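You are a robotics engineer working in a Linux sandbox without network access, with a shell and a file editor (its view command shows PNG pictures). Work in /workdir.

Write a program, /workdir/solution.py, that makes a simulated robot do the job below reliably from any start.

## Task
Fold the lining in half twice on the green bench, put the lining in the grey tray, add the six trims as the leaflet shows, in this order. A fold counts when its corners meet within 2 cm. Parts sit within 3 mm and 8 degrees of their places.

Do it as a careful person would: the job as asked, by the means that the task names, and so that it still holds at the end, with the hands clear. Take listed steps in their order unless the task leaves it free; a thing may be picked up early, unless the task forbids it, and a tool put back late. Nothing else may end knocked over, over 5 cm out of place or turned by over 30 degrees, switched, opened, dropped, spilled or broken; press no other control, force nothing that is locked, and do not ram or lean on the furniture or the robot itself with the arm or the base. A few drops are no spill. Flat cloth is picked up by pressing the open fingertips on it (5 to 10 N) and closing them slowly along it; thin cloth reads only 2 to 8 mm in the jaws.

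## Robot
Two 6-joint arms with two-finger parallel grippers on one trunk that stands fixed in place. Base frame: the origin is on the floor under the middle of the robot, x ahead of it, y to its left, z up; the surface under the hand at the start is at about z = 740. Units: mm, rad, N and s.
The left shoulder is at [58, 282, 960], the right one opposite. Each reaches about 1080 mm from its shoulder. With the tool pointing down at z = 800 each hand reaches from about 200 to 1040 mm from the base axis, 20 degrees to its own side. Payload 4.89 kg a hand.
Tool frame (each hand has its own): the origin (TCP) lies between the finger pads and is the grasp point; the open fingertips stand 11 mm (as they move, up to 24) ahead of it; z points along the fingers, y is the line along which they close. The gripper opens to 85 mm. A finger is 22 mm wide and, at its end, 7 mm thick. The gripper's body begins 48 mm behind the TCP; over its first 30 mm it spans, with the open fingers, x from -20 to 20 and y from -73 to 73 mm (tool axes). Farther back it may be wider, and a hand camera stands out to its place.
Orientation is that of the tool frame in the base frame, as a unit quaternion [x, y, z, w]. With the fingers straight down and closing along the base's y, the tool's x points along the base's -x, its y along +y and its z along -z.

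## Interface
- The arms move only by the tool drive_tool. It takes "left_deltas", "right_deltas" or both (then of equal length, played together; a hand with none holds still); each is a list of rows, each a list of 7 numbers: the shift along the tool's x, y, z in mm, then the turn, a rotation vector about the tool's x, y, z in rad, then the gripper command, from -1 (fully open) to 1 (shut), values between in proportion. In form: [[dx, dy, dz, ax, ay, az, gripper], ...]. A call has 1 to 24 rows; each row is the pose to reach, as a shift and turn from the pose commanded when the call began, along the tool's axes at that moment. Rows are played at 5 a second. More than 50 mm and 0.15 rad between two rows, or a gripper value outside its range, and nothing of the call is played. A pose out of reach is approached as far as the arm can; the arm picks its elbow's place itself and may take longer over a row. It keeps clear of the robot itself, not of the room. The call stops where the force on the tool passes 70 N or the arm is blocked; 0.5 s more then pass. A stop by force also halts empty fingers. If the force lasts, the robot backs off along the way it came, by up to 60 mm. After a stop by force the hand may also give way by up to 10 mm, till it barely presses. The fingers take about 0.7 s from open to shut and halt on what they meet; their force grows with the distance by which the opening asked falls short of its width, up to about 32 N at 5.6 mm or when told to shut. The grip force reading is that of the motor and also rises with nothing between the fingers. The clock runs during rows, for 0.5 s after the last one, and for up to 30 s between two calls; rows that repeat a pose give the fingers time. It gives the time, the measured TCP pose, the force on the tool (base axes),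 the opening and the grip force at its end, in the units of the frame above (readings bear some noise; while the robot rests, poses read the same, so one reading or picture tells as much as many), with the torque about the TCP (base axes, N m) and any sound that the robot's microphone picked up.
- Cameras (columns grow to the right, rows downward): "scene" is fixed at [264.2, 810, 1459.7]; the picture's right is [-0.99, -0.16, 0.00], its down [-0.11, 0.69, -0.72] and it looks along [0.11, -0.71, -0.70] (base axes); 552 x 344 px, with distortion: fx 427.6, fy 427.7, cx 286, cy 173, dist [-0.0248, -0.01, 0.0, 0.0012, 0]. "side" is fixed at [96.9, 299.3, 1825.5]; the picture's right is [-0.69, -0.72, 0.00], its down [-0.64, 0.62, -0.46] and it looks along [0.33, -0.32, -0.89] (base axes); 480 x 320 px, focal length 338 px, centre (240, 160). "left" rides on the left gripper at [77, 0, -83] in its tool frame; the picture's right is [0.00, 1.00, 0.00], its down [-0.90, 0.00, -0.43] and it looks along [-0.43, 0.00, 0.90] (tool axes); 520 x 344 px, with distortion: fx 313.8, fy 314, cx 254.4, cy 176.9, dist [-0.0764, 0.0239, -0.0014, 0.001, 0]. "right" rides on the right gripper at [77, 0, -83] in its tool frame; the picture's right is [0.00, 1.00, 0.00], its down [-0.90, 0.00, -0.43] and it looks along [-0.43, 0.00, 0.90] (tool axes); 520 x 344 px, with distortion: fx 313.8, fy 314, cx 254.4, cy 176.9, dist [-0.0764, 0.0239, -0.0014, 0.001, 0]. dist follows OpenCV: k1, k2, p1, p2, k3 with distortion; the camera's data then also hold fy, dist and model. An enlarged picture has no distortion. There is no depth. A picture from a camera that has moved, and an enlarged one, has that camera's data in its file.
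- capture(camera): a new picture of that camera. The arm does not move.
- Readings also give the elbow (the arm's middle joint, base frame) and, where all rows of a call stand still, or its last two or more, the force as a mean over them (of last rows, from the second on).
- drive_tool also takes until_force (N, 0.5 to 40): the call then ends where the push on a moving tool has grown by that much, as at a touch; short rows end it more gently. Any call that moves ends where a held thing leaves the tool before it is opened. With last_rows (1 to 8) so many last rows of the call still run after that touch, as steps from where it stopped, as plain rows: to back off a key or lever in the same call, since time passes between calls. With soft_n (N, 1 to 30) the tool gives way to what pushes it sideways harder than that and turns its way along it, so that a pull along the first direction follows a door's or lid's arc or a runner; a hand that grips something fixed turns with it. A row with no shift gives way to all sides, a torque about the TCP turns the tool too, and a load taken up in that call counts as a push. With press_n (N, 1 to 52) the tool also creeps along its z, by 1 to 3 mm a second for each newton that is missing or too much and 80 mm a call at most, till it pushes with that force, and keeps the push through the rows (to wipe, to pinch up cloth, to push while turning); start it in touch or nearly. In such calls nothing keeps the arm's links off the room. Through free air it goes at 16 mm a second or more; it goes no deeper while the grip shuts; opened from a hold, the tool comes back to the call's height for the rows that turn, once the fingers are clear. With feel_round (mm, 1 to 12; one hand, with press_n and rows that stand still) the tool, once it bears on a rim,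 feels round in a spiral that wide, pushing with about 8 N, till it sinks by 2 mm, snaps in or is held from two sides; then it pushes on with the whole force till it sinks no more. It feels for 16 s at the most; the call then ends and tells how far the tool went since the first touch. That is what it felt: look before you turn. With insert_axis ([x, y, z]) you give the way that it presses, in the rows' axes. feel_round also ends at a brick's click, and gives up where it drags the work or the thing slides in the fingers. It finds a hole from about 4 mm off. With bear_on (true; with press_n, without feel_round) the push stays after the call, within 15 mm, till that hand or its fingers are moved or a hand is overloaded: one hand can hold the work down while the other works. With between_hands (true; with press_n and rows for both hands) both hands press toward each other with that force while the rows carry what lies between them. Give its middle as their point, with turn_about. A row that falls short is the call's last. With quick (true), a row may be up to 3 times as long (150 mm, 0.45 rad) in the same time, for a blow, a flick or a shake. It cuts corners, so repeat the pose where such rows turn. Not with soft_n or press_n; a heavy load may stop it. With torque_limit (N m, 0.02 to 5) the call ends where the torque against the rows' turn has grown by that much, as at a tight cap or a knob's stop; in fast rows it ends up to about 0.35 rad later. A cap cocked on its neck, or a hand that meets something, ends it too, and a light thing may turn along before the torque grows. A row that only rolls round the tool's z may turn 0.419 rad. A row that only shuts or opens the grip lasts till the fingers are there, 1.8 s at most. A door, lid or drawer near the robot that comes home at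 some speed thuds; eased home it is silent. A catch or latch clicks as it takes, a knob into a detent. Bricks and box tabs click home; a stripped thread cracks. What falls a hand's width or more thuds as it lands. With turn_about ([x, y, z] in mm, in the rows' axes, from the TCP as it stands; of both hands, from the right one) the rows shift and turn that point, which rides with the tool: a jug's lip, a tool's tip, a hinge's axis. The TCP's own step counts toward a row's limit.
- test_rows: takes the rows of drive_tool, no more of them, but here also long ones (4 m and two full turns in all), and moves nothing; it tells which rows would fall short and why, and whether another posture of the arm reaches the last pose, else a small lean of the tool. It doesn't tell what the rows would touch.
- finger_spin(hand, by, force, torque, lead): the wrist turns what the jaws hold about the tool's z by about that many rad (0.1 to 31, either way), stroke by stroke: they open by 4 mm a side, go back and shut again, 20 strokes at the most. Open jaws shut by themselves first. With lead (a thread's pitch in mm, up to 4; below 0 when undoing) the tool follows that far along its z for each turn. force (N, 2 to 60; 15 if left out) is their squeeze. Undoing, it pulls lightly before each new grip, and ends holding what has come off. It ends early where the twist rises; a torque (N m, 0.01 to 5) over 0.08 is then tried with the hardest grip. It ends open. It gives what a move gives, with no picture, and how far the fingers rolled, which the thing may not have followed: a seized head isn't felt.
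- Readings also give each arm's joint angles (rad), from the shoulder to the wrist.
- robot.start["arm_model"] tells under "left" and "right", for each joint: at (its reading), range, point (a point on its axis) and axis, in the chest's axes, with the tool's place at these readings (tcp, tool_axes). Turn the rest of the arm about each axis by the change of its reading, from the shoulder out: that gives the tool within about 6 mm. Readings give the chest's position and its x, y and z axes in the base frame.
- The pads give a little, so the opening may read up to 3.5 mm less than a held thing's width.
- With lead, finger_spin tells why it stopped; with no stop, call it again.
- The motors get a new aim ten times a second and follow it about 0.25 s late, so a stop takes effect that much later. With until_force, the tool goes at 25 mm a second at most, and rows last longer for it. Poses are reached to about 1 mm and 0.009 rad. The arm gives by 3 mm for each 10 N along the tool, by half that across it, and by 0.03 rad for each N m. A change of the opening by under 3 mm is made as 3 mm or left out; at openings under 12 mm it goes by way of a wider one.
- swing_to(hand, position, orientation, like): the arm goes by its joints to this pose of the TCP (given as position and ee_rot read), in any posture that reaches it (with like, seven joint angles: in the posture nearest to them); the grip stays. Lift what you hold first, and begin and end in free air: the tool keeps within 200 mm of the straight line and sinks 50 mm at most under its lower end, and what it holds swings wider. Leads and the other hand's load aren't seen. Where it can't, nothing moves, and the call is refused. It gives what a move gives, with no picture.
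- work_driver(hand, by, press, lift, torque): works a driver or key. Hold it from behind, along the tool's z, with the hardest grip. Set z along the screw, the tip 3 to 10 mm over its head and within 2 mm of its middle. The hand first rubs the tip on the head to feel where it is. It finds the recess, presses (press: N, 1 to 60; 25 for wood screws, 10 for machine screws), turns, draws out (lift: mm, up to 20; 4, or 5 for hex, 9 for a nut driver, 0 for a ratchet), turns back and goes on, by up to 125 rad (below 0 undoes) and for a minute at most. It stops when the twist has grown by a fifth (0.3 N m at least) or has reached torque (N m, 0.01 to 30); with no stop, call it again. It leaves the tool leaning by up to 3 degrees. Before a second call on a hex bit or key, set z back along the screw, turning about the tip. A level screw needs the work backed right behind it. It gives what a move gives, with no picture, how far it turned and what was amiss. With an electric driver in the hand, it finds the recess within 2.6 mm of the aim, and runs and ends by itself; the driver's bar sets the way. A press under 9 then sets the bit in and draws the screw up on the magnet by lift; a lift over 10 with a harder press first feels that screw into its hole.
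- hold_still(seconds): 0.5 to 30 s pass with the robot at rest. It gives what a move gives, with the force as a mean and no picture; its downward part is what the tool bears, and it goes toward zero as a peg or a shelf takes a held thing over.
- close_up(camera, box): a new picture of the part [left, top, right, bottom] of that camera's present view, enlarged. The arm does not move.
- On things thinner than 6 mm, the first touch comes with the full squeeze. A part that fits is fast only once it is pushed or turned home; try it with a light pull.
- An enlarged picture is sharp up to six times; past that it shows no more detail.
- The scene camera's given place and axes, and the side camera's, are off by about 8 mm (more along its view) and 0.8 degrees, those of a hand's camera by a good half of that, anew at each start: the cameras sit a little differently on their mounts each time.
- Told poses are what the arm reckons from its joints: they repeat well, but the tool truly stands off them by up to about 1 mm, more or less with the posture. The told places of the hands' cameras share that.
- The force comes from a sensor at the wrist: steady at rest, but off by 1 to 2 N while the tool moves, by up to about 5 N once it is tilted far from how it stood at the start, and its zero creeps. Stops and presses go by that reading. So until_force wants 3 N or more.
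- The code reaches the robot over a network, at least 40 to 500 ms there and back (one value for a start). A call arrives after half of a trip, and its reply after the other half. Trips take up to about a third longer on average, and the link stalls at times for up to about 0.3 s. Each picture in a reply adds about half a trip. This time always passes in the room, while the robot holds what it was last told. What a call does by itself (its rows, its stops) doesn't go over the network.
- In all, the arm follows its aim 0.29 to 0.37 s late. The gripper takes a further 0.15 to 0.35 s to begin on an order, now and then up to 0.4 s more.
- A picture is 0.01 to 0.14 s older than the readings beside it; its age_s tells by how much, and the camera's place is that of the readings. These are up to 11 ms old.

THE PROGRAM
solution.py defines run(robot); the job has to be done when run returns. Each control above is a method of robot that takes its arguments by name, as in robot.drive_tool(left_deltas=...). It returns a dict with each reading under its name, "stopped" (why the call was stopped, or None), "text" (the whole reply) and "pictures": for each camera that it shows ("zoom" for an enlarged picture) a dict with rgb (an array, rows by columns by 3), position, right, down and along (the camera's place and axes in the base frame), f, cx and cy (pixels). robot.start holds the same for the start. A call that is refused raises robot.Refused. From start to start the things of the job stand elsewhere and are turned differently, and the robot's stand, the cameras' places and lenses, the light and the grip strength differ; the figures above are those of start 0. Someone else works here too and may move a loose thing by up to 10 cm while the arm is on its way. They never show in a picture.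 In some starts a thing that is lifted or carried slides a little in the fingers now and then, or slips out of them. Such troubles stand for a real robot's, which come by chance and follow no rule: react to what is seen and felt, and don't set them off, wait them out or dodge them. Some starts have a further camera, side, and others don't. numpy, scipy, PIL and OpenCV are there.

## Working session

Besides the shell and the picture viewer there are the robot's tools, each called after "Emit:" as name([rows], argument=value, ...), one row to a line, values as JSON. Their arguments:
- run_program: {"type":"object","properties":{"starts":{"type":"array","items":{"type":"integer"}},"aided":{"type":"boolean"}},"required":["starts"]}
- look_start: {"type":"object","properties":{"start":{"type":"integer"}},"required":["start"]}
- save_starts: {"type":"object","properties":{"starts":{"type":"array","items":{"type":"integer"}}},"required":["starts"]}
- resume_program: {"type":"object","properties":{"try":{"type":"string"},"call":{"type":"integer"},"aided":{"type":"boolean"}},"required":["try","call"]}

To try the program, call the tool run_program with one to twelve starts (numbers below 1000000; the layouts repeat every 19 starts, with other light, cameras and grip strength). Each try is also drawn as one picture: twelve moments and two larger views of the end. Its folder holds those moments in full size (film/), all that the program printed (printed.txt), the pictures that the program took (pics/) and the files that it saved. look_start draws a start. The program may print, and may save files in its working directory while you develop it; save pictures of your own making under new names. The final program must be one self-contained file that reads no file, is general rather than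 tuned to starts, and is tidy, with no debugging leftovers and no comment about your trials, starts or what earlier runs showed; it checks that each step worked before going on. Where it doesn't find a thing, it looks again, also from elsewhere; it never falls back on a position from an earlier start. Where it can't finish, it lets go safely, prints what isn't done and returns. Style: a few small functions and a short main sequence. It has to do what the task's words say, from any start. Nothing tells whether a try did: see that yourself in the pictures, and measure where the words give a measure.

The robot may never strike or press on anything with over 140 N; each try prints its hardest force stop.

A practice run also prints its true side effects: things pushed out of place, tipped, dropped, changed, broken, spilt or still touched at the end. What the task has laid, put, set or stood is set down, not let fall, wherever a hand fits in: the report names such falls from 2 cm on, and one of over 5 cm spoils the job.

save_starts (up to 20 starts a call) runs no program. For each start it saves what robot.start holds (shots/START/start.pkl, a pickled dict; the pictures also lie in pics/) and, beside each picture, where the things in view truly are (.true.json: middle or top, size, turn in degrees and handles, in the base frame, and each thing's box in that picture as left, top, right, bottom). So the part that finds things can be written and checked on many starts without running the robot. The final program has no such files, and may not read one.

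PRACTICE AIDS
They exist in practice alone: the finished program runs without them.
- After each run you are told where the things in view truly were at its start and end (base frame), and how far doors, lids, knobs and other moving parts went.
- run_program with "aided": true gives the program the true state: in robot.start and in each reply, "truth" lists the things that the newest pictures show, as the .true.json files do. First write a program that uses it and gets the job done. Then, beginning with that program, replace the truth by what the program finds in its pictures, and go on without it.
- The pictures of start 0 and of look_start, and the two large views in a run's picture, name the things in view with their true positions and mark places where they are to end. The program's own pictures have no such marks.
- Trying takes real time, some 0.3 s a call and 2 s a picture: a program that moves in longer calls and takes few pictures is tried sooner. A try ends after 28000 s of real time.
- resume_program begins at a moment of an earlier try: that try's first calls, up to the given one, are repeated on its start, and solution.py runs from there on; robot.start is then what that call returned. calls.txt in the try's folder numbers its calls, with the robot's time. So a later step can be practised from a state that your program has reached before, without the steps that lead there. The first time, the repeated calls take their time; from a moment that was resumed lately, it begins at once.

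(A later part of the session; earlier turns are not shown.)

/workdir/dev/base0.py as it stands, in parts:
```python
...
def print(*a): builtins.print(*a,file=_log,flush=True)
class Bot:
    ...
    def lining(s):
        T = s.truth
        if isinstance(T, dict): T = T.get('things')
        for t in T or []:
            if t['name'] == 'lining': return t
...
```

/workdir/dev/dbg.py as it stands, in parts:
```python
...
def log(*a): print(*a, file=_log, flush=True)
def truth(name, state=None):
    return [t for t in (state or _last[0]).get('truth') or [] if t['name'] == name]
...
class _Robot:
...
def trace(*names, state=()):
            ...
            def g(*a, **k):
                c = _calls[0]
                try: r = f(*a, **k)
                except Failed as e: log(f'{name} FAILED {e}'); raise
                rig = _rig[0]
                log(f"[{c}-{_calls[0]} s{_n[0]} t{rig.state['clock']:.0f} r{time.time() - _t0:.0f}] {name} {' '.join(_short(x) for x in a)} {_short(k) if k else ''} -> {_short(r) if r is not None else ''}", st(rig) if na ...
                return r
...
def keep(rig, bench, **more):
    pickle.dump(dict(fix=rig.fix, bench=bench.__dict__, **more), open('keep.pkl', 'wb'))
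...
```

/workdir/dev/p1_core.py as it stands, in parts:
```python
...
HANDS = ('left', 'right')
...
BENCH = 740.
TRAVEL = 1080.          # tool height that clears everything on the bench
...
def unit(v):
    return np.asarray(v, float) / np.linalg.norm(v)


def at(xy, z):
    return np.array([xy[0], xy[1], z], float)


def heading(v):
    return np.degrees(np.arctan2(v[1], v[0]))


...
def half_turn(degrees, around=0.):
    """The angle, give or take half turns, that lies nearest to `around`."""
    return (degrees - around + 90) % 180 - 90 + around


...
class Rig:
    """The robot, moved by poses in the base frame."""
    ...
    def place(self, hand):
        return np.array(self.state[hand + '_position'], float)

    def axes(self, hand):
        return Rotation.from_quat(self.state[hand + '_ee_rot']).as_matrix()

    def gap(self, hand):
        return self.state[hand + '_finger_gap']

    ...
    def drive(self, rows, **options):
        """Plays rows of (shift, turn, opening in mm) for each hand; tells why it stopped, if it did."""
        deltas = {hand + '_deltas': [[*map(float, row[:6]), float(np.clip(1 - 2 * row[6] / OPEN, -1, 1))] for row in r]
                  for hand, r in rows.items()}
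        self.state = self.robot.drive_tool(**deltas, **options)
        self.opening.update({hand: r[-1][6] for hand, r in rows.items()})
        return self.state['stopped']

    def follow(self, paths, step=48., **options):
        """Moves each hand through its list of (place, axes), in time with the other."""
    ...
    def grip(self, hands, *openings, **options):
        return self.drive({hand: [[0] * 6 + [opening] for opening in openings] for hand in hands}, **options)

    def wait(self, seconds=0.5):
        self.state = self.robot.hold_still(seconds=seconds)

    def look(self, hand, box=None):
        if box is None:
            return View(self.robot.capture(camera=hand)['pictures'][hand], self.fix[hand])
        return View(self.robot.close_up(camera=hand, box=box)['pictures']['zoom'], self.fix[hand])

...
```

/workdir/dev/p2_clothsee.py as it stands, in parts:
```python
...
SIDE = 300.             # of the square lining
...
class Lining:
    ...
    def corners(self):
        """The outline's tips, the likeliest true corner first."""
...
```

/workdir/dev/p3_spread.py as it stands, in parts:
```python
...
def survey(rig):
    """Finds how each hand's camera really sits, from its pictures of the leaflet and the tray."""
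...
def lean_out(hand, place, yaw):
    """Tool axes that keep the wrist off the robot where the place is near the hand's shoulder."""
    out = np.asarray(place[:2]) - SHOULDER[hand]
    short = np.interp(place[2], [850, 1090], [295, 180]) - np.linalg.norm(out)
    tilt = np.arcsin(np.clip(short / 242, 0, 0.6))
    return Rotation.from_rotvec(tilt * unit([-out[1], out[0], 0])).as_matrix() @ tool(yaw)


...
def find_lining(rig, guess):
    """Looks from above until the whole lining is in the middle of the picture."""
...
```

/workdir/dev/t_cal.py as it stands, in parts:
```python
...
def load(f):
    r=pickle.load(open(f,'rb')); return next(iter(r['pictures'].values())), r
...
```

View /workdir/tmp/b.png

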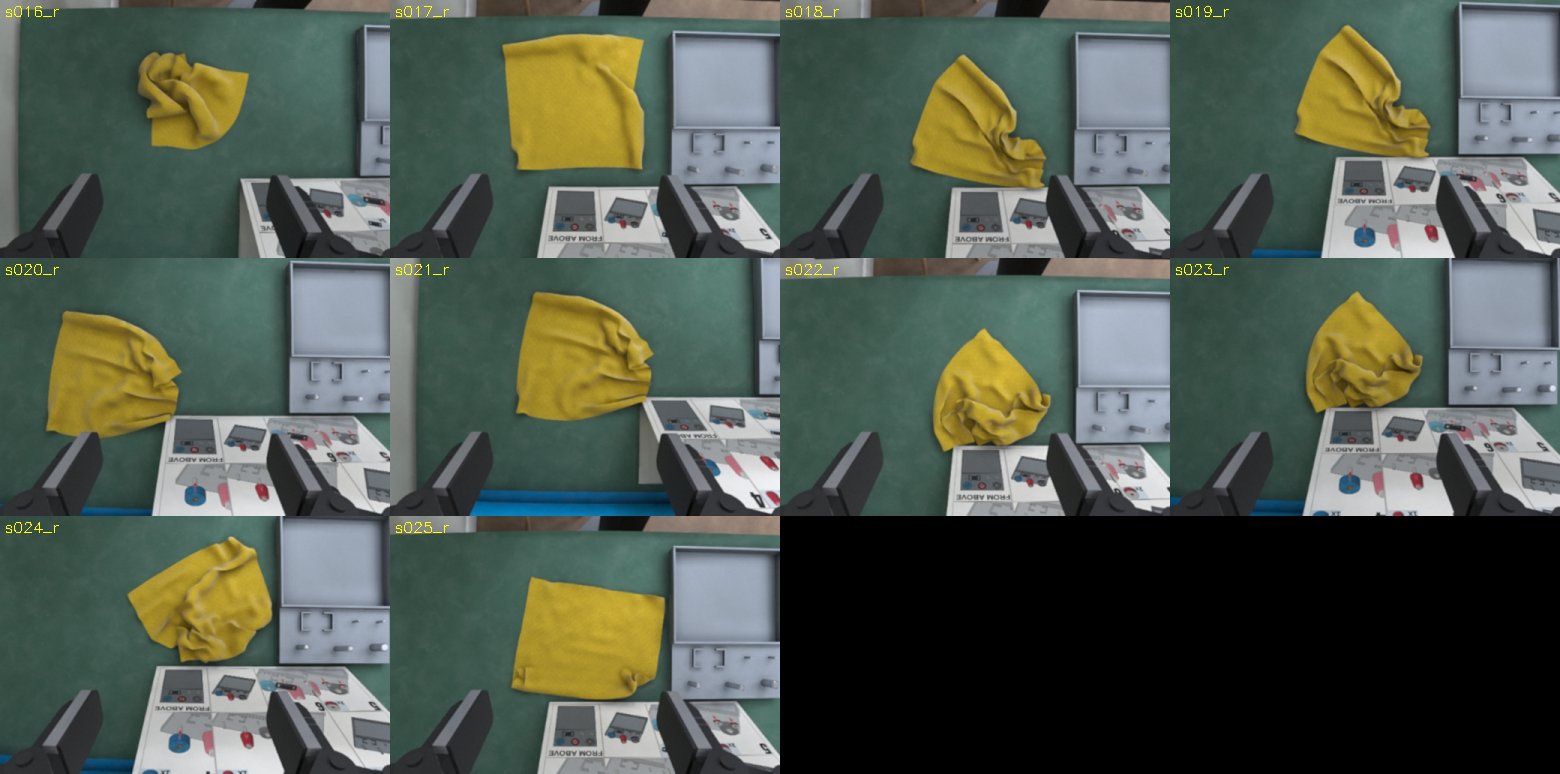

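View /workdir/tmp/a.png

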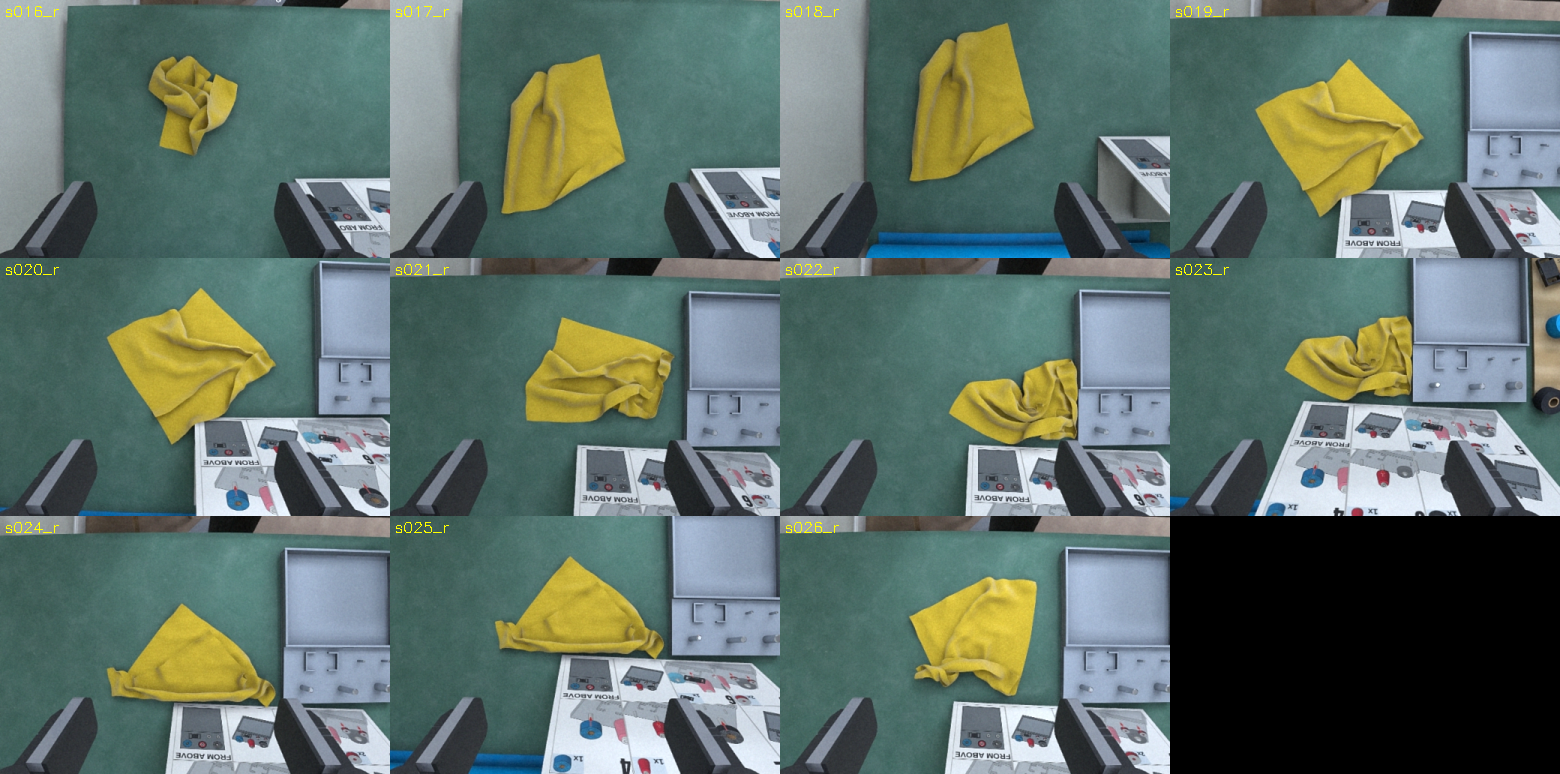

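```bash
cd /workdir; python3 - <<'E'
import json,glob,pickle
for s in range(19):
    seen={}
    for f in glob.glob(f'shots/{s}/**/*.true.json',recursive=True):
        d=json.load(open(f)); d=d if isinstance(d,list) else d.get('things',d)
        for t in d: seen[t['name']]=t
    if s==0:
        for k,t in seen.items(): print({a:b for a,b in t.items() if a!='box'})
    l=seen['lining']; tr=[t for k,t in seen.items() if 'tray' in k][0]
    print(s,[int(v) for v in (tr.get('middle') or tr.get('top'))[:2]],[[int(v) for v in c] for c in l['own_corners']])
st=pickle.load(open('shots/0/start.pkl','rb'))
for h in ('left','right'): print(h,[j['range'] for j in st['arm_model'][h]['joints']] if 'joints' in st['arm_model'][h] else st['arm_model'][h])
E
```

```text
{'name': 'lining', 'centre': [407.0, -355.0, 753.0], 'corners': [[323.0, -423.0, 741.0], [522.0, -417.0, 741.0], [513.0, -279.0, 741.0], [361.0, -203.0, 741.0]], 'top_z': 790.0, 'own_corners': [[380.0, -401.0, 741.0], [317.0, -346.0, 741.0], [361.0, -203.0, 741.0], [522.0, -417.0, 741.0]], 'lies_open': 0.38}
{'name': 'green bench', 'top': [620.0, 125.0, 740.0], 'size': [1690.0, 800.0], 'yaw': 90.0}
{'name': 'grey tray', 'centre': [420.0, 170.0, 774.0], 'size': [250.0, 330.0, 68.0], 'yaw': -90.0, 'tilt': 0, 'foot_top_z': [740.0, 808.0]}
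{'name': 'small webbing roll', 'centre': [540.0, 433.0, 761.0], 'size': [56.0, 56.0, 25.0], 'yaw': -9.0, 'tilt': 0, 'foot_top_z': [749.0, 774.0]}
{'name': 'small thread cone', 'centre': [466.0, 446.0, 788.0], 'size': [47.0, 47.0, 78.0], 'yaw': -84.0, 'tilt': 0, 'foot_top_z': [749.0, 827.0]}
{'name': 'zip tape roll', 'centre': [418.0, 368.0, 764.0], 'size': [50.0, 50.0, 30.0], 'yaw': -84.0, 'tilt': 0, 'foot_top_z': [749.0, 779.0]}
{'name': 'wound bobbin', 'centre': [357.0, 361.0, 755.0], 'size': [26.0, 24.0, 12.0], 'yaw': -50.0, 'tilt': 0, 'foot_top_z': [749.0, 760.0]}
{'name': 'strap buckle', 'centre': [247.0, 392.0, 755.0], 'size': [64.0, 33.0, 12.0], 'yaw': 75.0, 'tilt': 0, 'foot_top_z': [749.0, 761.0]}
{'name': 'tray leaflet', 'centre': [690.0, -10.0, 873.0], 'size': [420.0, 193.0, 265.0], 'yaw': -90.0, 'tilt': 0, 'foot_top_z': [740.0, 1005.0]}
{'name': 'trims board', 'centre': [400.0, 401.0, 747.0], 'size': [140.0, 320.0, 15.0], 'yaw': -84.0, 'tilt': 0, 'foot_top_z': [740.0, 755.0]}
{'name': 'roll of pouch cloth', 'centre': [854.0, -400.0, 782.0], 'size': [96.0, 608.0, 84.0], 'yaw': -180.0, 'tilt': 0, 'foot_top_z': [740.0, 824.0]}Traceback (most recent call last):
  File "<stdin>", line 10, in <module>
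TypeError: 'NoneType' object is not subscriptable
```

```bash
cd /workdir; python3 - <<'E'
import json,glob,pickle
for s in range(19):
    seen={}
    for f in glob.glob(f'shots/{s}/**/*.true.json',recursive=True):
        d=json.load(open(f)); d=d if isinstance(d,list) else d.get('things',d)
        for t in d: seen[t['name']]=t
    l=seen['lining']; tr=seen['grey tray']
    print(s,[int(v) for v in tr['centre'][:2]],[[int(v) for v in c] for c in l['own_corners']][2:])
st=pickle.load(open('shots/0/start.pkl','rb'))
for h in ('left','right'):
    m=st['arm_model'][h]; print(h, m.keys() if isinstance(m,dict) else '', [j['range'] for j in m['joints']])
E
```

```text
0 [420, 170] [[361, -203, 741], [522, -417, 741]]
1 [470, 120] [[543, -260, 741], [618, -510, 741]]
2 [420, 170] [[368, -394, 745], [524, -515, 741]]
3 [520, 70] [[473, -320, 741], [630, -528, 741]]
4 [420, 170] [[323, -369, 760], [451, -514, 741]]
5 [420, 170] [[444, -219, 741], [556, -455, 741]]
6 [420, 70] [[404, -438, 749], [570, -592, 741]]
7 [420, 70] [[344, -476, 791], [409, -661, 741]]
8 [470, 120] [[443, -446, 747], [493, -634, 741]]
9 [420, 220] [[355, -286, 741], [481, -476, 741]]
10 [470, 120] [[550, -257, 741], [549, -514, 741]]
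11 [420, 170] [[378, -278, 741], [446, -497, 742]]
12 [470, 120] [[394, -463, 773], [513, -596, 741]]
13 [420, 170] [[413, -302, 741], [549, -519, 741]]
14 [420, 170] [[453, -216, 741], [525, -474, 741]]
15 [470, 120] [[440, -371, 741], [587, -550, 741]]
16 [470, 120] [[439, -271, 741], [591, -467, 741]]
17 [420, 170] [[452, -308, 743], [557, -458, 741]]
18 [470, 120] [[472, -260, 741], [524, -518, 741]]Traceback (most recent call last):
  File "<stdin>", line 11, in <module>
KeyError: 'joints'
```

```bash
cd /workdir; python3 - <<'E'
import pickle
st=pickle.load(open('shots/0/start.pkl','rb'))
for h in ('left','right'):
    m=st['arm_model'][h]; print(h, {k:v for k,v in m.items()})
E
```

```text
left {'at': [0.01326, 0.16563, 0.0, 1.70484, 1.87082, 1.57027, 0.01379], 'range': [[-2.96706, 2.96706], [-1.65806, 1.95477], [0.0, 0.0], [0.03491, 2.86234], [-1.15192, 4.76475], [-2.96706, 2.96706], [-3.05433, 3.05433]], 'point': [[60.0, 420.0, 0.0], [58.2, 282.0, 0.0], [58.2, 282.0, 0.0], [130.0, 412.1, 419.2], [504.5, 407.1, 303.5], [502.8, 280.1, 303.5], [602.8, 278.7, 203.5]], 'axis': [[0.0, 0.0, -1.0], [0.0132, 0.9999, 0.0], [0.0, 0.0, 0.0], [0.0132, 0.9999, 0.0], [-0.0132, -0.9999, 0.0], [0.9999, -0.0132, 0.0003], [-0.0003, 0.0006, 1.0]], 'slides': [False, False, False, False, False, False, False], 'tcp': [602.9, 278.7, 61.5], 'tool_axes': [[-1.0, -0.0005, -0.0003], [-0.0005, 1.0, -0.0006], [0.0003, -0.0006, -1.0]]}
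right {'at': [0.21345, 0.22166, 0.0, 1.63293, 1.85389, 1.57202, 0.21345], 'range': [[-2.96706, 2.96706], [-1.65806, 1.95477], [0.0, 0.0], [0.03491, 2.86234], [-1.15192, 4.76475], [-2.96706, 2.96706], [-3.05433, 3.05433]], 'point': [[60.0, -420.0, 0.0], [30.8, -285.1, 0.0], [30.8, -285.1, 0.0], [149.8, -393.4, 414.6], [517.6, -313.7, 304.9], [490.7, -189.6, 304.9], [588.4, -168.5, 204.8]], 'axis': [[0.0, 0.0, 1.0], [-0.2118, 0.9773, 0.0], [0.0, 0.0, 0.0], [-0.2118, 0.9773, 0.0], [0.2118, -0.9773, 0.0], [-0.9773, -0.2118, 0.0006], [-0.0003, -0.0014, -1.0]], 'slides': [False, False, False, False, False, False, False], 'tcp': [588.4, -168.7, 62.8], 'tool_axes': [[-1.0, 0.0001, 0.0003], [0.0001, 1.0, -0.0014], [-0.0003, -0.0014, -1.0]]}
```

```bash
cd /workdir; cat >> dev/dbg.py <<'E'
def variant(table, name):
    import fcntl
    with open(f'/workdir/tmp/count_{name}', 'a+') as f:
        fcntl.flock(f, fcntl.LOCK_EX); f.seek(0); n = len(f.read()); f.write('x')
    v = table[n % len(table)]; log('VARIANT', n, v); return v
def tcorners():
    return np.array(truth('lining')[0]['own_corners'])
def tlog(tag):
    t = truth('lining')[0]; c = tcorners()
    log(tag, [[int(x) for x in p] for p in c], 'sides', [int(np.linalg.norm(c[i] - c[i - 1])) for i in range(4)], 'open', t['lies_open'], 'top', t['top_z'], {k: v for k, v in t.items() if k not in ('name', 'centre', 'corners', 'top_z', 'own_corners', 'lies_open', 'box')})
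E
cat > dev/e7.py <<'E'
TABLE = [dict(mode=m, opening=o, inset=i) for m in ('along', 'across') for o in (55., 42.) for i in (-4., 4.)]
class Grasp:
    def __init__(s, hand, corner, towards, v, side=13.):
        along, other = sorted(corner.edges, key=lambda e: -e @ towards)
        s.along = along
        if v['mode'] == 'across': along, other = other, along
        inward = unit(other - (other @ along) * along)
        s.close = along
        s.xy = corner.place + along * (v['opening'] / 2 + v['inset']) + inward * side
        s.held = s.xy + along * v['opening'] / 2
        s.yaw = half_turn(heading(along) - 90)
        s.axes = lean_out(hand, at(s.xy, 765), s.yaw)
def pinch2(rig, grasps, opening):
    rig.opening.update({hand: opening for hand in grasps})
    rig.follow({hand: [(at(g.xy, 900), g.axes), (at(g.xy, BENCH + 28), g.axes)] for hand, g in grasps.items()})
    rig.grip(grasps, *[opening] * 5, press_n=7)
    ops = [*np.linspace(opening, 0, 12)[1:], 0, 0, 0]
    lag = [opening] + ops[:-1]
    rig.drive({h: [[*(g.axes.T @ at(g.close, 0)) * (opening - l) / 2, 0, 0, 0, o] for o, l in zip(ops, lag)] for h, g in grasps.items()}, press_n=7)
    rig.grip(grasps, 0, 0)
    return all(rig.gap(hand) > 0.8 for hand in grasps)
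def release(rig, hands, v):
    rig.grip(hands, *np.linspace(5, 60, 6), 60, 60)
    rig.follow({hand: [(rig.place(hand) + [0, 0, 80], None)] for hand in hands}, step=25)
def lay2(rig, site, left, right, v):
    across = unit(left.place - right.place)
    G = {'left': Grasp('left', left, -across, v), 'right': Grasp('right', right, across, v)}
    rig.follow({hand: [(at(g.xy, TRAVEL), g.axes)] for hand, g in G.items()})
    if not pinch2(rig, G, v['opening']):
        return release(rig, HANDS, v)
    sides = {'left': np.array([0., 1.]), 'right': np.array([0., -1.])}
    yaw = {h: G[h].yaw + (heading(-sides[h]) - heading(G[h].along) + 180) % 360 - 180 for h in HANDS}
    log('yaws', yaw, {h: G[h].yaw for h in HANDS})
    width = min(np.linalg.norm(G['left'].held - G['right'].held), SIDE - 110)
    drop = 13 if v['mode'] == 'along' else v['opening'] + v['inset']
    high = BENCH + 24 + SIDE - drop + 25
    x0 = site[0] - 200
    P = lambda h, x, z, w: (at([x, site[1]] + sides[h] * w / 2, z), lean_out(h, at([x, site[1]] + sides[h] * w / 2, z), yaw[h]))
    rig.follow({h: [(at(G[h].held, 900), None), P(h, x0 + 90, high, width)] for h in HANDS}, step=30)
    rig.follow({h: [(P(h, x0 + 90, high, SIDE + 10)[0], None)] for h in HANDS}, step=5, until_force=3)
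    width = rig.place('left')[1] - rig.place('right')[1] - 4
    log('width', width, st(rig))
    xe = site[0] + SIDE / 2 - drop
    rig.follow({h: [P(h, x0 + 10, high, width)] for h in HANDS}, step=15)
    rig.wait(1.5)
    rig.follow({h: [P(h, x0 + 20, high - 25, width), P(h, xe - 70, BENCH + 55, width), P(h, xe, BENCH + 32, width)] for h in HANDS}, step=15)
    log('laid', st(rig))
    rig.look('right'); tlog('held')
    release(rig, HANDS, v)
def nearest(lining, xy):
    return min(lining.corners(), key=lambda c: np.linalg.norm(c.place - xy[:2]))
def fold1(rig, L, v):
    c = tcorners(); near = sorted(c, key=lambda p: p[0])
    far = sorted(near[2:], key=lambda p: -p[1]); near = sorted(near[:2], key=lambda p: -p[1])
    left, right = nearest(L, near[0]), nearest(L, near[1])
    across = unit(left.place - right.place)
    G = {'left': Grasp('left', left, -across, v), 'right': Grasp('right', right, across, v)}
    rig.follow({hand: [(at(g.xy, TRAVEL), g.axes)] for hand, g in G.items()})
    if not pinch2(rig, G, v['opening']):
        return release(rig, HANDS, v)
    rig.look('right'); tlog('pinched')
    a, b = (near[0] + near[1])[:2] / 2, (far[0] + far[1])[:2] / 2
    n = unit(b - a); m = (a + b) / 2
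    paths = {}
    for h in HANDS:
        s = G[h].held; e = s - 2 * ((s - m) @ n) * n; r = np.linalg.norm(e - s) / 2
        paths[h] = []
        for t in np.linspace(0, np.pi, 13)[1:]:
            p = at((s + e) / 2 - n * r * np.cos(t), BENCH + 26 + 8 * t / np.pi + 0.8 * r * np.sin(t))
            paths[h].append((p, lean_out(h, p, G[h].yaw)))
    rig.follow(paths, step=20)
    log('folded', st(rig))
    rig.look('right'); tlog('held')
    release(rig, HANDS, v)
trace('find_lining', state=('pinch2', 'release'))
def run(robot):
    v = variant(TABLE, 'e7')
    rig = Rig(robot)
    bench = survey(rig); keep(rig, bench)
    site = np.array([415., -164.])
    L = find_lining(rig, np.array([420., -340.]))
    for k in range(2):
        c = tcorners()
        lay2(rig, site, nearest(L, c[2]), nearest(L, c[3]), v)
        L = find_lining(rig, site); tlog('LAID')
    fold1(rig, L, v)
    L = find_lining(rig, site + [50, 0]); tlog('FOLD1')
    c = tcorners(); log('ERR', (c[1] - c[2])[:2], (c[0] - c[3])[:2])
E
rm -f tmp/count_e7; dev/mk e7
```

```text
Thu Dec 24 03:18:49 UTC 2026
```

Emit:
run_program(starts=[0,19,38,57,76,95,114,133], aided=true)

```text
start 0: the program ran to its end; ended at 186 s after 103 calls; force stops 0; side effects: none; picture: runs/010_start0/film.png
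truly, at the start (base frame, mm): lining middle [407.0, -355.0, 753.0], its own corners [[380.0, -401.0, 741.0], [317.0, -346.0, 741.0], [361.0, -203.0, 741.0], [522.0, -417.0, 741.0]], 38% lying open; green bench top [620.0, 125.0, 740.0], turned 90.0 degrees; grey tray top [360.0, 170.0, 746.0], turned -90.0 degrees; small webbing roll middle [540.0, 433.0, 761.0], turned -9.0 degrees; small thread cone middle [466.0, 446.0, 788.0], turned -84.0 degrees; zip tape roll middle [418.0, 368.0, 764.0], turned -84.0 degrees; wound bobbin middle [406.0, 421.0, 755.0], turned 35.0 degrees; wound bobbin middle [357.0, 361.0, 755.0], turned -50.0 degrees; strap buckle middle [247.0, 392.0, 755.0], turned 75.0 degrees; tray leaflet middle [690.0, -10.0, 873.0], turned -90.0 degrees; grey tray middle [420.0, 170.0, 774.0], turned -90.0 degrees; trims board middle [400.0, 401.0, 747.0], turned -84.0 degrees; roll of pouch cloth middle [854.0, -400.0, 782.0], turned -180.0 degrees
truly, at the end (base frame, mm): lining middle [521.0, -182.0, 747.0], its own corners [[555.0, -324.0, 747.0], [548.0, -85.0, 745.0], [555.0, -80.0, 741.0], [548.0, -289.0, 741.0]], 37% lying open; green bench top [620.0, 125.0, 740.0], turned 90.0 degrees; grey tray top [360.0, 170.0, 746.0], turned -90.0 degrees; small webbing roll middle [540.0, 433.0, 761.0], turned -9.0 degrees; small thread cone middle [466.0, 446.0, 788.0], turned -84.0 degrees; zip tape roll middle [418.0, 368.0, 764.0], turned -84.0 degrees; wound bobbin middle [406.0, 421.0, 755.0], turned 35.0 degrees; wound bobbin middle [357.0, 361.0, 755.0], turned -50.0 degrees; strap buckle middle [247.0, 392.0, 755.0], turned 75.0 degrees; trims board middle [400.0, 401.0, 747.0], turned -84.0 degrees; tray leaflet middle [696.0, -9.0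, 873.0], turned -89.0 degrees; grey tray middle [420.0, 170.0, 774.0], turned -90.0 degrees

start 19: the program ran to its end; ended at 191 s after 100 calls; force stops 0; side effects: none; picture: runs/010_start19/film.png
truly, at the start (base frame, mm): lining middle [407.0, -355.0, 753.0], its own corners [[380.0, -401.0, 741.0], [317.0, -346.0, 741.0], [362.0, -203.0, 741.0], [522.0, -416.0, 741.0]], 38% lying open; green bench top [620.0, 125.0, 740.0], turned 90.0 degrees; grey tray top [360.0, 170.0, 746.0], turned -90.0 degrees; small webbing roll middle [540.0, 433.0, 761.0], turned -9.0 degrees; small thread cone middle [465.0, 446.0, 788.0], turned -84.0 degrees; zip tape roll middle [418.0, 368.0, 764.0], turned -84.0 degrees; wound bobbin middle [406.0, 421.0, 755.0], turned 35.0 degrees; wound bobbin middle [357.0, 361.0, 755.0], turned -50.0 degrees; strap buckle middle [247.0, 392.0, 755.0], turned 75.0 degrees; tray leaflet middle [690.0, -10.0, 873.0], turned -90.0 degrees; trims board middle [399.0, 401.0, 747.0], turned -84.0 degrees; grey tray middle [420.0, 170.0, 774.0], turned -90.0 degrees; roll of pouch cloth middle [854.0, -400.0, 782.0], turned -180.0 degrees
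truly, at the end (base frame, mm): lining middle [413.0, -183.0, 743.0], its own corners [[273.0, -350.0, 741.0], [318.0, -59.0, 743.0], [549.0, -15.0, 741.0], [566.0, -319.0, 741.0]], 89% lying open; green bench top [620.0, 125.0, 740.0], turned 90.0 degrees; grey tray top [360.0, 170.0, 746.0], turned -90.0 degrees; small webbing roll middle [540.0, 433.0, 761.0], turned -9.0 degrees; small thread cone middle [465.0, 446.0, 788.0], turned -84.0 degrees; zip tape roll middle [418.0, 368.0, 764.0], turned -84.0 degrees; wound bobbin middle [406.0, 421.0, 755.0], turned 35.0 degrees; wound bobbin middle [357.0, 361.0, 755.0], turned -50.0 degrees; strap buckle middle [247.0, 392.0, 755.0], turned 75.0 degrees; trims board middle [399.0, 401.0, 747.0], turned -84.0 degrees; tray leaflet middle [690.0, -10.0, 873.0], turned -90.0 degrees; grey tray middle [420.0, 170.0, 774.0], turned -90.0 degrees

start 38: the program ran to its end; ended at 175 s after 100 calls; force stops 0; side effects: none; picture: runs/010_start38/film.png
truly, at the start (base frame, mm): lining middle [407.0, -355.0, 753.0], its own corners [[380.0, -401.0, 741.0], [317.0, -346.0, 741.0], [361.0, -203.0, 741.0], [522.0, -417.0, 741.0]], 38% lying open; green bench top [620.0, 125.0, 740.0], turned 90.0 degrees; grey tray top [360.0, 170.0, 746.0], turned -90.0 degrees; small webbing roll middle [540.0, 433.0, 761.0], turned -9.0 degrees; small thread cone middle [466.0, 446.0, 788.0], turned -84.0 degrees; zip tape roll middle [418.0, 368.0, 764.0], turned -84.0 degrees; wound bobbin middle [406.0, 421.0, 755.0], turned 35.0 degrees; wound bobbin middle [357.0, 361.0, 755.0], turned -50.0 degrees; strap buckle middle [247.0, 392.0, 755.0], turned 75.0 degrees; grey tray middle [420.0, 170.0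, 774.0], turned -90.0 degrees; tray leaflet middle [690.0, -10.0, 873.0], turned -90.0 degrees; trims board middle [400.0, 401.0, 747.0], turned -84.0 degrees
truly, at the end (base frame, mm): lining middle [415.0, -172.0, 742.0], its own corners [[261.0, -324.0, 741.0], [255.0, -43.0, 741.0], [569.0, -17.0, 741.0], [566.0, -300.0, 741.0]], 94% lying open; green bench top [620.0, 125.0, 740.0], turned 90.0 degrees; grey tray top [360.0, 170.0, 746.0], turned -90.0 degrees; small webbing roll middle [540.0, 433.0, 761.0], turned -9.0 degrees; small thread cone middle [466.0, 446.0, 788.0], turned -84.0 degrees; zip tape roll middle [418.0, 368.0, 764.0], turned -84.0 degrees; wound bobbin middle [406.0, 421.0, 755.0], turned 35.0 degrees; wound bobbin middle [357.0, 361.0, 755.0], turned -50.0 degrees; strap buckle middle [247.0, 392.0, 755.0], turned 75.0 degrees; trims board middle [400.0, 401.0, 747.0], turned -84.0 degrees; tray leaflet middle [690.0, -10.0, 873.0], turned -90.0 degrees; grey tray middle [420.0, 170.0, 774.0], turned -90.0 degrees

start 57: the program ran to its end; ended at 187 s after 107 calls; force stops 0; side effects: none; picture: runs/010_start57/film.png
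truly, at the start (base frame, mm): lining middle [407.0, -355.0, 753.0], its own corners [[380.0, -401.0, 741.0], [317.0, -346.0, 741.0], [361.0, -203.0, 741.0], [522.0, -417.0, 741.0]], 38% lying open; green bench top [620.0, 125.0, 740.0], turned 90.0 degrees; grey tray top [360.0, 170.0, 746.0], turned -90.0 degrees; small webbing roll middle [540.0, 433.0, 761.0], turned -9.0 degrees; small thread cone middle [466.0, 446.0, 788.0], turned -84.0 degrees; zip tape roll middle [418.0, 368.0, 764.0], turned -84.0 degrees; wound bobbin middle [406.0, 421.0, 755.0], turned 35.0 degrees; wound bobbin middle [357.0, 361.0, 755.0], turned -50.0 degrees; strap buckle middle [247.0, 392.0, 755.0], turned 75.0 degrees; grey tray middle [420.0, 170.0, 774.0], turned -90.0 degrees; tray leaflet middle [690.0, -10.0, 873.0], turned -90.0 degrees; trims board middle [400.0, 401.0, 747.0], turned -84.0 degrees; roll of pouch cloth middle [854.0, -400.0, 782.0], turned -180.0 degrees
truly, at the end (base frame, mm): lining middle [543.0, -169.0, 747.0], its own corners [[586.0, -264.0, 751.0], [541.0, -49.0, 744.0], [562.0, -26.0, 741.0], [557.0, -275.0, 740.0]], 37% lying open; green bench top [620.0, 125.0, 740.0], turned 90.0 degrees; grey tray top [360.0, 170.0, 746.0], turned -90.0 degrees; small webbing roll middle [540.0, 433.0, 761.0], turned -9.0 degrees; small thread cone middle [466.0, 446.0, 788.0], turned -84.0 degrees; zip tape roll middle [418.0, 368.0, 764.0], turned -84.0 degrees; wound bobbin middle [406.0, 421.0, 755.0], turned 35.0 degrees; wound bobbin middle [357.0, 361.0, 755.0], turned -50.0 degrees; strap buckle middle [247.0, 392.0, 755.0], turned 75.0 degrees; trims board middle [400.0, 401.0, 747.0], turned -84.0 degrees; tray leaflet middle [690.0, -10.0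, 873.0], turned -90.0 degrees; grey tray middle [420.0, 170.0, 774.0], turned -90.0 degrees

start 76: the program ran to its end; ended at 200 s after 103 calls; force stops 0; side effects: none; picture: runs/010_start76/film.png
truly, at the start (base frame, mm): lining middle [407.0, -355.0, 753.0], its own corners [[380.0, -401.0, 741.0], [317.0, -346.0, 741.0], [361.0, -203.0, 741.0], [522.0, -417.0, 741.0]], 38% lying open; green bench top [620.0, 125.0, 740.0], turned 90.0 degrees; grey tray top [360.0, 170.0, 746.0], turned -90.0 degrees; small webbing roll middle [540.0, 433.0, 761.0], turned -9.0 degrees; small thread cone middle [466.0, 446.0, 788.0], turned -84.0 degrees; zip tape roll middle [418.0, 368.0, 764.0], turned -84.0 degrees; wound bobbin middle [406.0, 421.0, 755.0], turned 35.0 degrees; wound bobbin middle [357.0, 361.0, 755.0], turned -50.0 degrees; strap buckle middle [247.0, 392.0, 755.0], turned 75.0 degrees; tray leaflet middle [690.0, -10.0, 873.0], turned -90.0 degrees; grey tray middle [420.0, 170.0, 774.0], turned -90.0 degrees; trims board middle [400.0, 401.0, 747.0], turned -84.0 degrees; roll of pouch cloth middle [854.0, -400.0, 782.0], turned -180.0 degrees
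truly, at the end (base frame, mm): lining middle [420.0, -178.0, 743.0], its own corners [[284.0, -336.0, 741.0], [288.0, -27.0, 741.0], [515.0, -18.0, 741.0], [507.0, -326.0, 741.0]], 82% lying open; green bench top [620.0, 125.0, 740.0], turned 90.0 degrees; grey tray top [360.0, 170.0, 746.0], turned -90.0 degrees; small webbing roll middle [540.0, 433.0, 761.0], turned -9.0 degrees; small thread cone middle [466.0, 446.0, 788.0], turned -84.0 degrees; zip tape roll middle [418.0, 368.0, 764.0], turned -84.0 degrees; wound bobbin middle [406.0, 421.0, 755.0], turned 35.0 degrees; wound bobbin middle [357.0, 361.0, 755.0], turned -50.0 degrees; strap buckle middle [247.0, 392.0, 755.0], turned 75.0 degrees; trims board middle [400.0, 401.0, 747.0], turned -84.0 degrees; grey tray middle [420.0, 170.0, 774.0], turned -90.0 degrees; tray leaflet middle [690.0, -10.0, 873.0], turned -90.0 degrees

start 95: the program ran to its end; ended at 207 s after 99 calls; force stops 0; side effects: none; picture: runs/010_start95/film.png
truly, at the start (base frame, mm): lining middle [407.0, -355.0, 753.0], its own corners [[380.0, -401.0, 741.0], [317.0, -346.0, 741.0], [361.0, -203.0, 741.0], [522.0, -417.0, 741.0]], 38% lying open; green bench top [620.0, 125.0, 740.0], turned 90.0 degrees; grey tray top [360.0, 170.0, 746.0], turned -90.0 degrees; small webbing roll middle [540.0, 433.0, 761.0], turned -9.0 degrees; small thread cone middle [466.0, 446.0, 788.0], turned -84.0 degrees; zip tape roll middle [418.0, 368.0, 764.0], turned -84.0 degrees; wound bobbin middle [406.0, 421.0, 755.0], turned 35.0 degrees; wound bobbin middle [357.0, 361.0, 755.0], turned -50.0 degrees; strap buckle middle [247.0, 392.0, 755.0], turned 75.0 degrees; tray leaflet middle [690.0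, -10.0, 873.0], turned -90.0 degrees; grey tray middle [420.0, 170.0, 774.0], turned -90.0 degrees; trims board middle [400.0, 401.0, 747.0], turned -84.0 degrees
truly, at the end (base frame, mm): lining middle [468.0, -173.0, 747.0], its own corners [[511.0, -323.0, 745.0], [358.0, -64.0, 751.0], [504.0, -10.0, 741.0], [516.0, -285.0, 741.0]], 37% lying open; green bench top [620.0, 125.0, 740.0], turned 90.0 degrees; grey tray top [360.0, 170.0, 746.0], turned -90.0 degrees; small webbing roll middle [540.0, 433.0, 761.0], turned -9.0 degrees; small thread cone middle [466.0, 446.0, 788.0], turned -84.0 degrees; zip tape roll middle [418.0, 368.0, 764.0], turned -84.0 degrees; wound bobbin middle [406.0, 421.0, 755.0], turned 35.0 degrees; wound bobbin middle [357.0, 361.0, 755.0], turned -50.0 degrees; strap buckle middle [247.0, 392.0, 755.0], turned 75.0 degrees; trims board middle [400.0, 401.0, 747.0], turned -84.0 degrees; tray leaflet middle [690.0, -10.0, 873.0], turned -90.0 degrees; grey tray middle [420.0, 170.0, 774.0], turned -90.0 degrees

start 114: the program ran to its end; ended at 195 s after 100 calls; force stops 0; side effects: none; picture: runs/010_start114/film.png
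truly, at the start (base frame, mm): lining middle [407.0, -355.0, 753.0], its own corners [[380.0, -401.0, 741.0], [317.0, -346.0, 741.0], [361.0, -203.0, 741.0], [522.0, -417.0, 741.0]], 38% lying open; green bench top [620.0, 125.0, 740.0], turned 90.0 degrees; grey tray top [360.0, 170.0, 746.0], turned -90.0 degrees; small webbing roll middle [540.0, 433.0, 761.0], turned -9.0 degrees; small thread cone middle [466.0, 446.0, 788.0], turned -84.0 degrees; zip tape roll middle [418.0, 368.0, 764.0], turned -84.0 degrees; wound bobbin middle [406.0, 421.0, 755.0], turned 35.0 degrees; wound bobbin middle [357.0, 361.0, 755.0], turned -50.0 degrees; strap buckle middle [247.0, 392.0, 755.0], turned 75.0 degrees; tray leaflet middle [690.0, -10.0, 873.0], turned -90.0 degrees; grey tray middle [420.0, 170.0, 774.0], turned -90.0 degrees; trims board middle [400.0, 401.0, 747.0], turned -84.0 degrees; roll of pouch cloth middle [854.0, -400.0, 782.0], turned -180.0 degrees
truly, at the end (base frame, mm): lining middle [431.0, -161.0, 742.0], its own corners [[292.0, -321.0, 741.0], [296.0, -9.0, 741.0], [484.0, -7.0, 741.0], [522.0, -308.0, 741.0]], 79% lying open; green bench top [620.0, 125.0, 740.0], turned 90.0 degrees; grey tray top [360.0, 170.0, 746.0], turned -90.0 degrees; small webbing roll middle [540.0, 433.0, 761.0], turned -9.0 degrees; small thread cone middle [466.0, 446.0, 788.0], turned -84.0 degrees; zip tape roll middle [418.0, 368.0, 764.0], turned -84.0 degrees; wound bobbin middle [406.0, 421.0, 755.0], turned 35.0 degrees; wound bobbin middle [357.0, 361.0, 755.0], turned -50.0 degrees; strap buckle middle [247.0, 392.0, 755.0], turned 75.0 degrees; trims board middle [400.0, 401.0, 747.0], turned -84.0 degrees; tray leaflet middle [690.0, -10.0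, 873.0], turned -90.0 degrees; grey tray middle [420.0, 170.0, 774.0], turned -90.0 degrees

start 133: the program ran to its end; ended at 198 s after 103 calls; force stops 0; side effects: none; picture: runs/010_start133/film.png
truly, at the start (base frame, mm): lining middle [407.0, -355.0, 753.0], its own corners [[380.0, -401.0, 741.0], [317.0, -346.0, 741.0], [361.0, -203.0, 741.0], [522.0, -417.0, 741.0]], 38% lying open; green bench top [620.0, 125.0, 740.0], turned 90.0 degrees; grey tray top [360.0, 170.0, 746.0], turned -90.0 degrees; small webbing roll middle [540.0, 433.0, 761.0], turned -9.0 degrees; small thread cone middle [466.0, 446.0, 788.0], turned -84.0 degrees; zip tape roll middle [418.0, 368.0, 764.0], turned -84.0 degrees; wound bobbin middle [406.0, 421.0, 755.0], turned 35.0 degrees; wound bobbin middle [357.0, 361.0, 755.0], turned -50.0 degrees; strap buckle middle [247.0, 392.0, 755.0], turned 75.0 degrees; tray leaflet middle [690.0, -10.0, 873.0], turned -90.0 degrees; grey tray middle [420.0, 170.0, 774.0], turned -90.0 degrees; trims board middle [400.0, 401.0, 747.0], turned -84.0 degrees
truly, at the end (base frame, mm): lining middle [526.0, -159.0, 744.0], its own corners [[552.0, -275.0, 745.0], [529.0, -11.0, 743.0], [567.0, -8.0, 741.0], [541.0, -318.0, 742.0]], 40% lying open; green bench top [620.0, 125.0, 740.0], turned 90.0 degrees; grey tray top [360.0, 170.0, 746.0], turned -90.0 degrees; small webbing roll middle [540.0, 433.0, 761.0], turned -9.0 degrees; small thread cone middle [466.0, 446.0, 788.0], turned -84.0 degrees; zip tape roll middle [418.0, 368.0, 764.0], turned -84.0 degrees; wound bobbin middle [406.0, 421.0, 755.0], turned 35.0 degrees; wound bobbin middle [357.0, 361.0, 755.0], turned -50.0 degrees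; strap buckle middle [247.0, 392.0, 755.0], turned 75.0 degrees; trims board middle [400.0, 401.0, 747.0], turned -84.0 degrees; tray leaflet middle [690.0, -10.0, 873.0], turned -90.0 degrees; grey tray middle [420.0, 170.0, 774.0], turned -90.0 degrees
```

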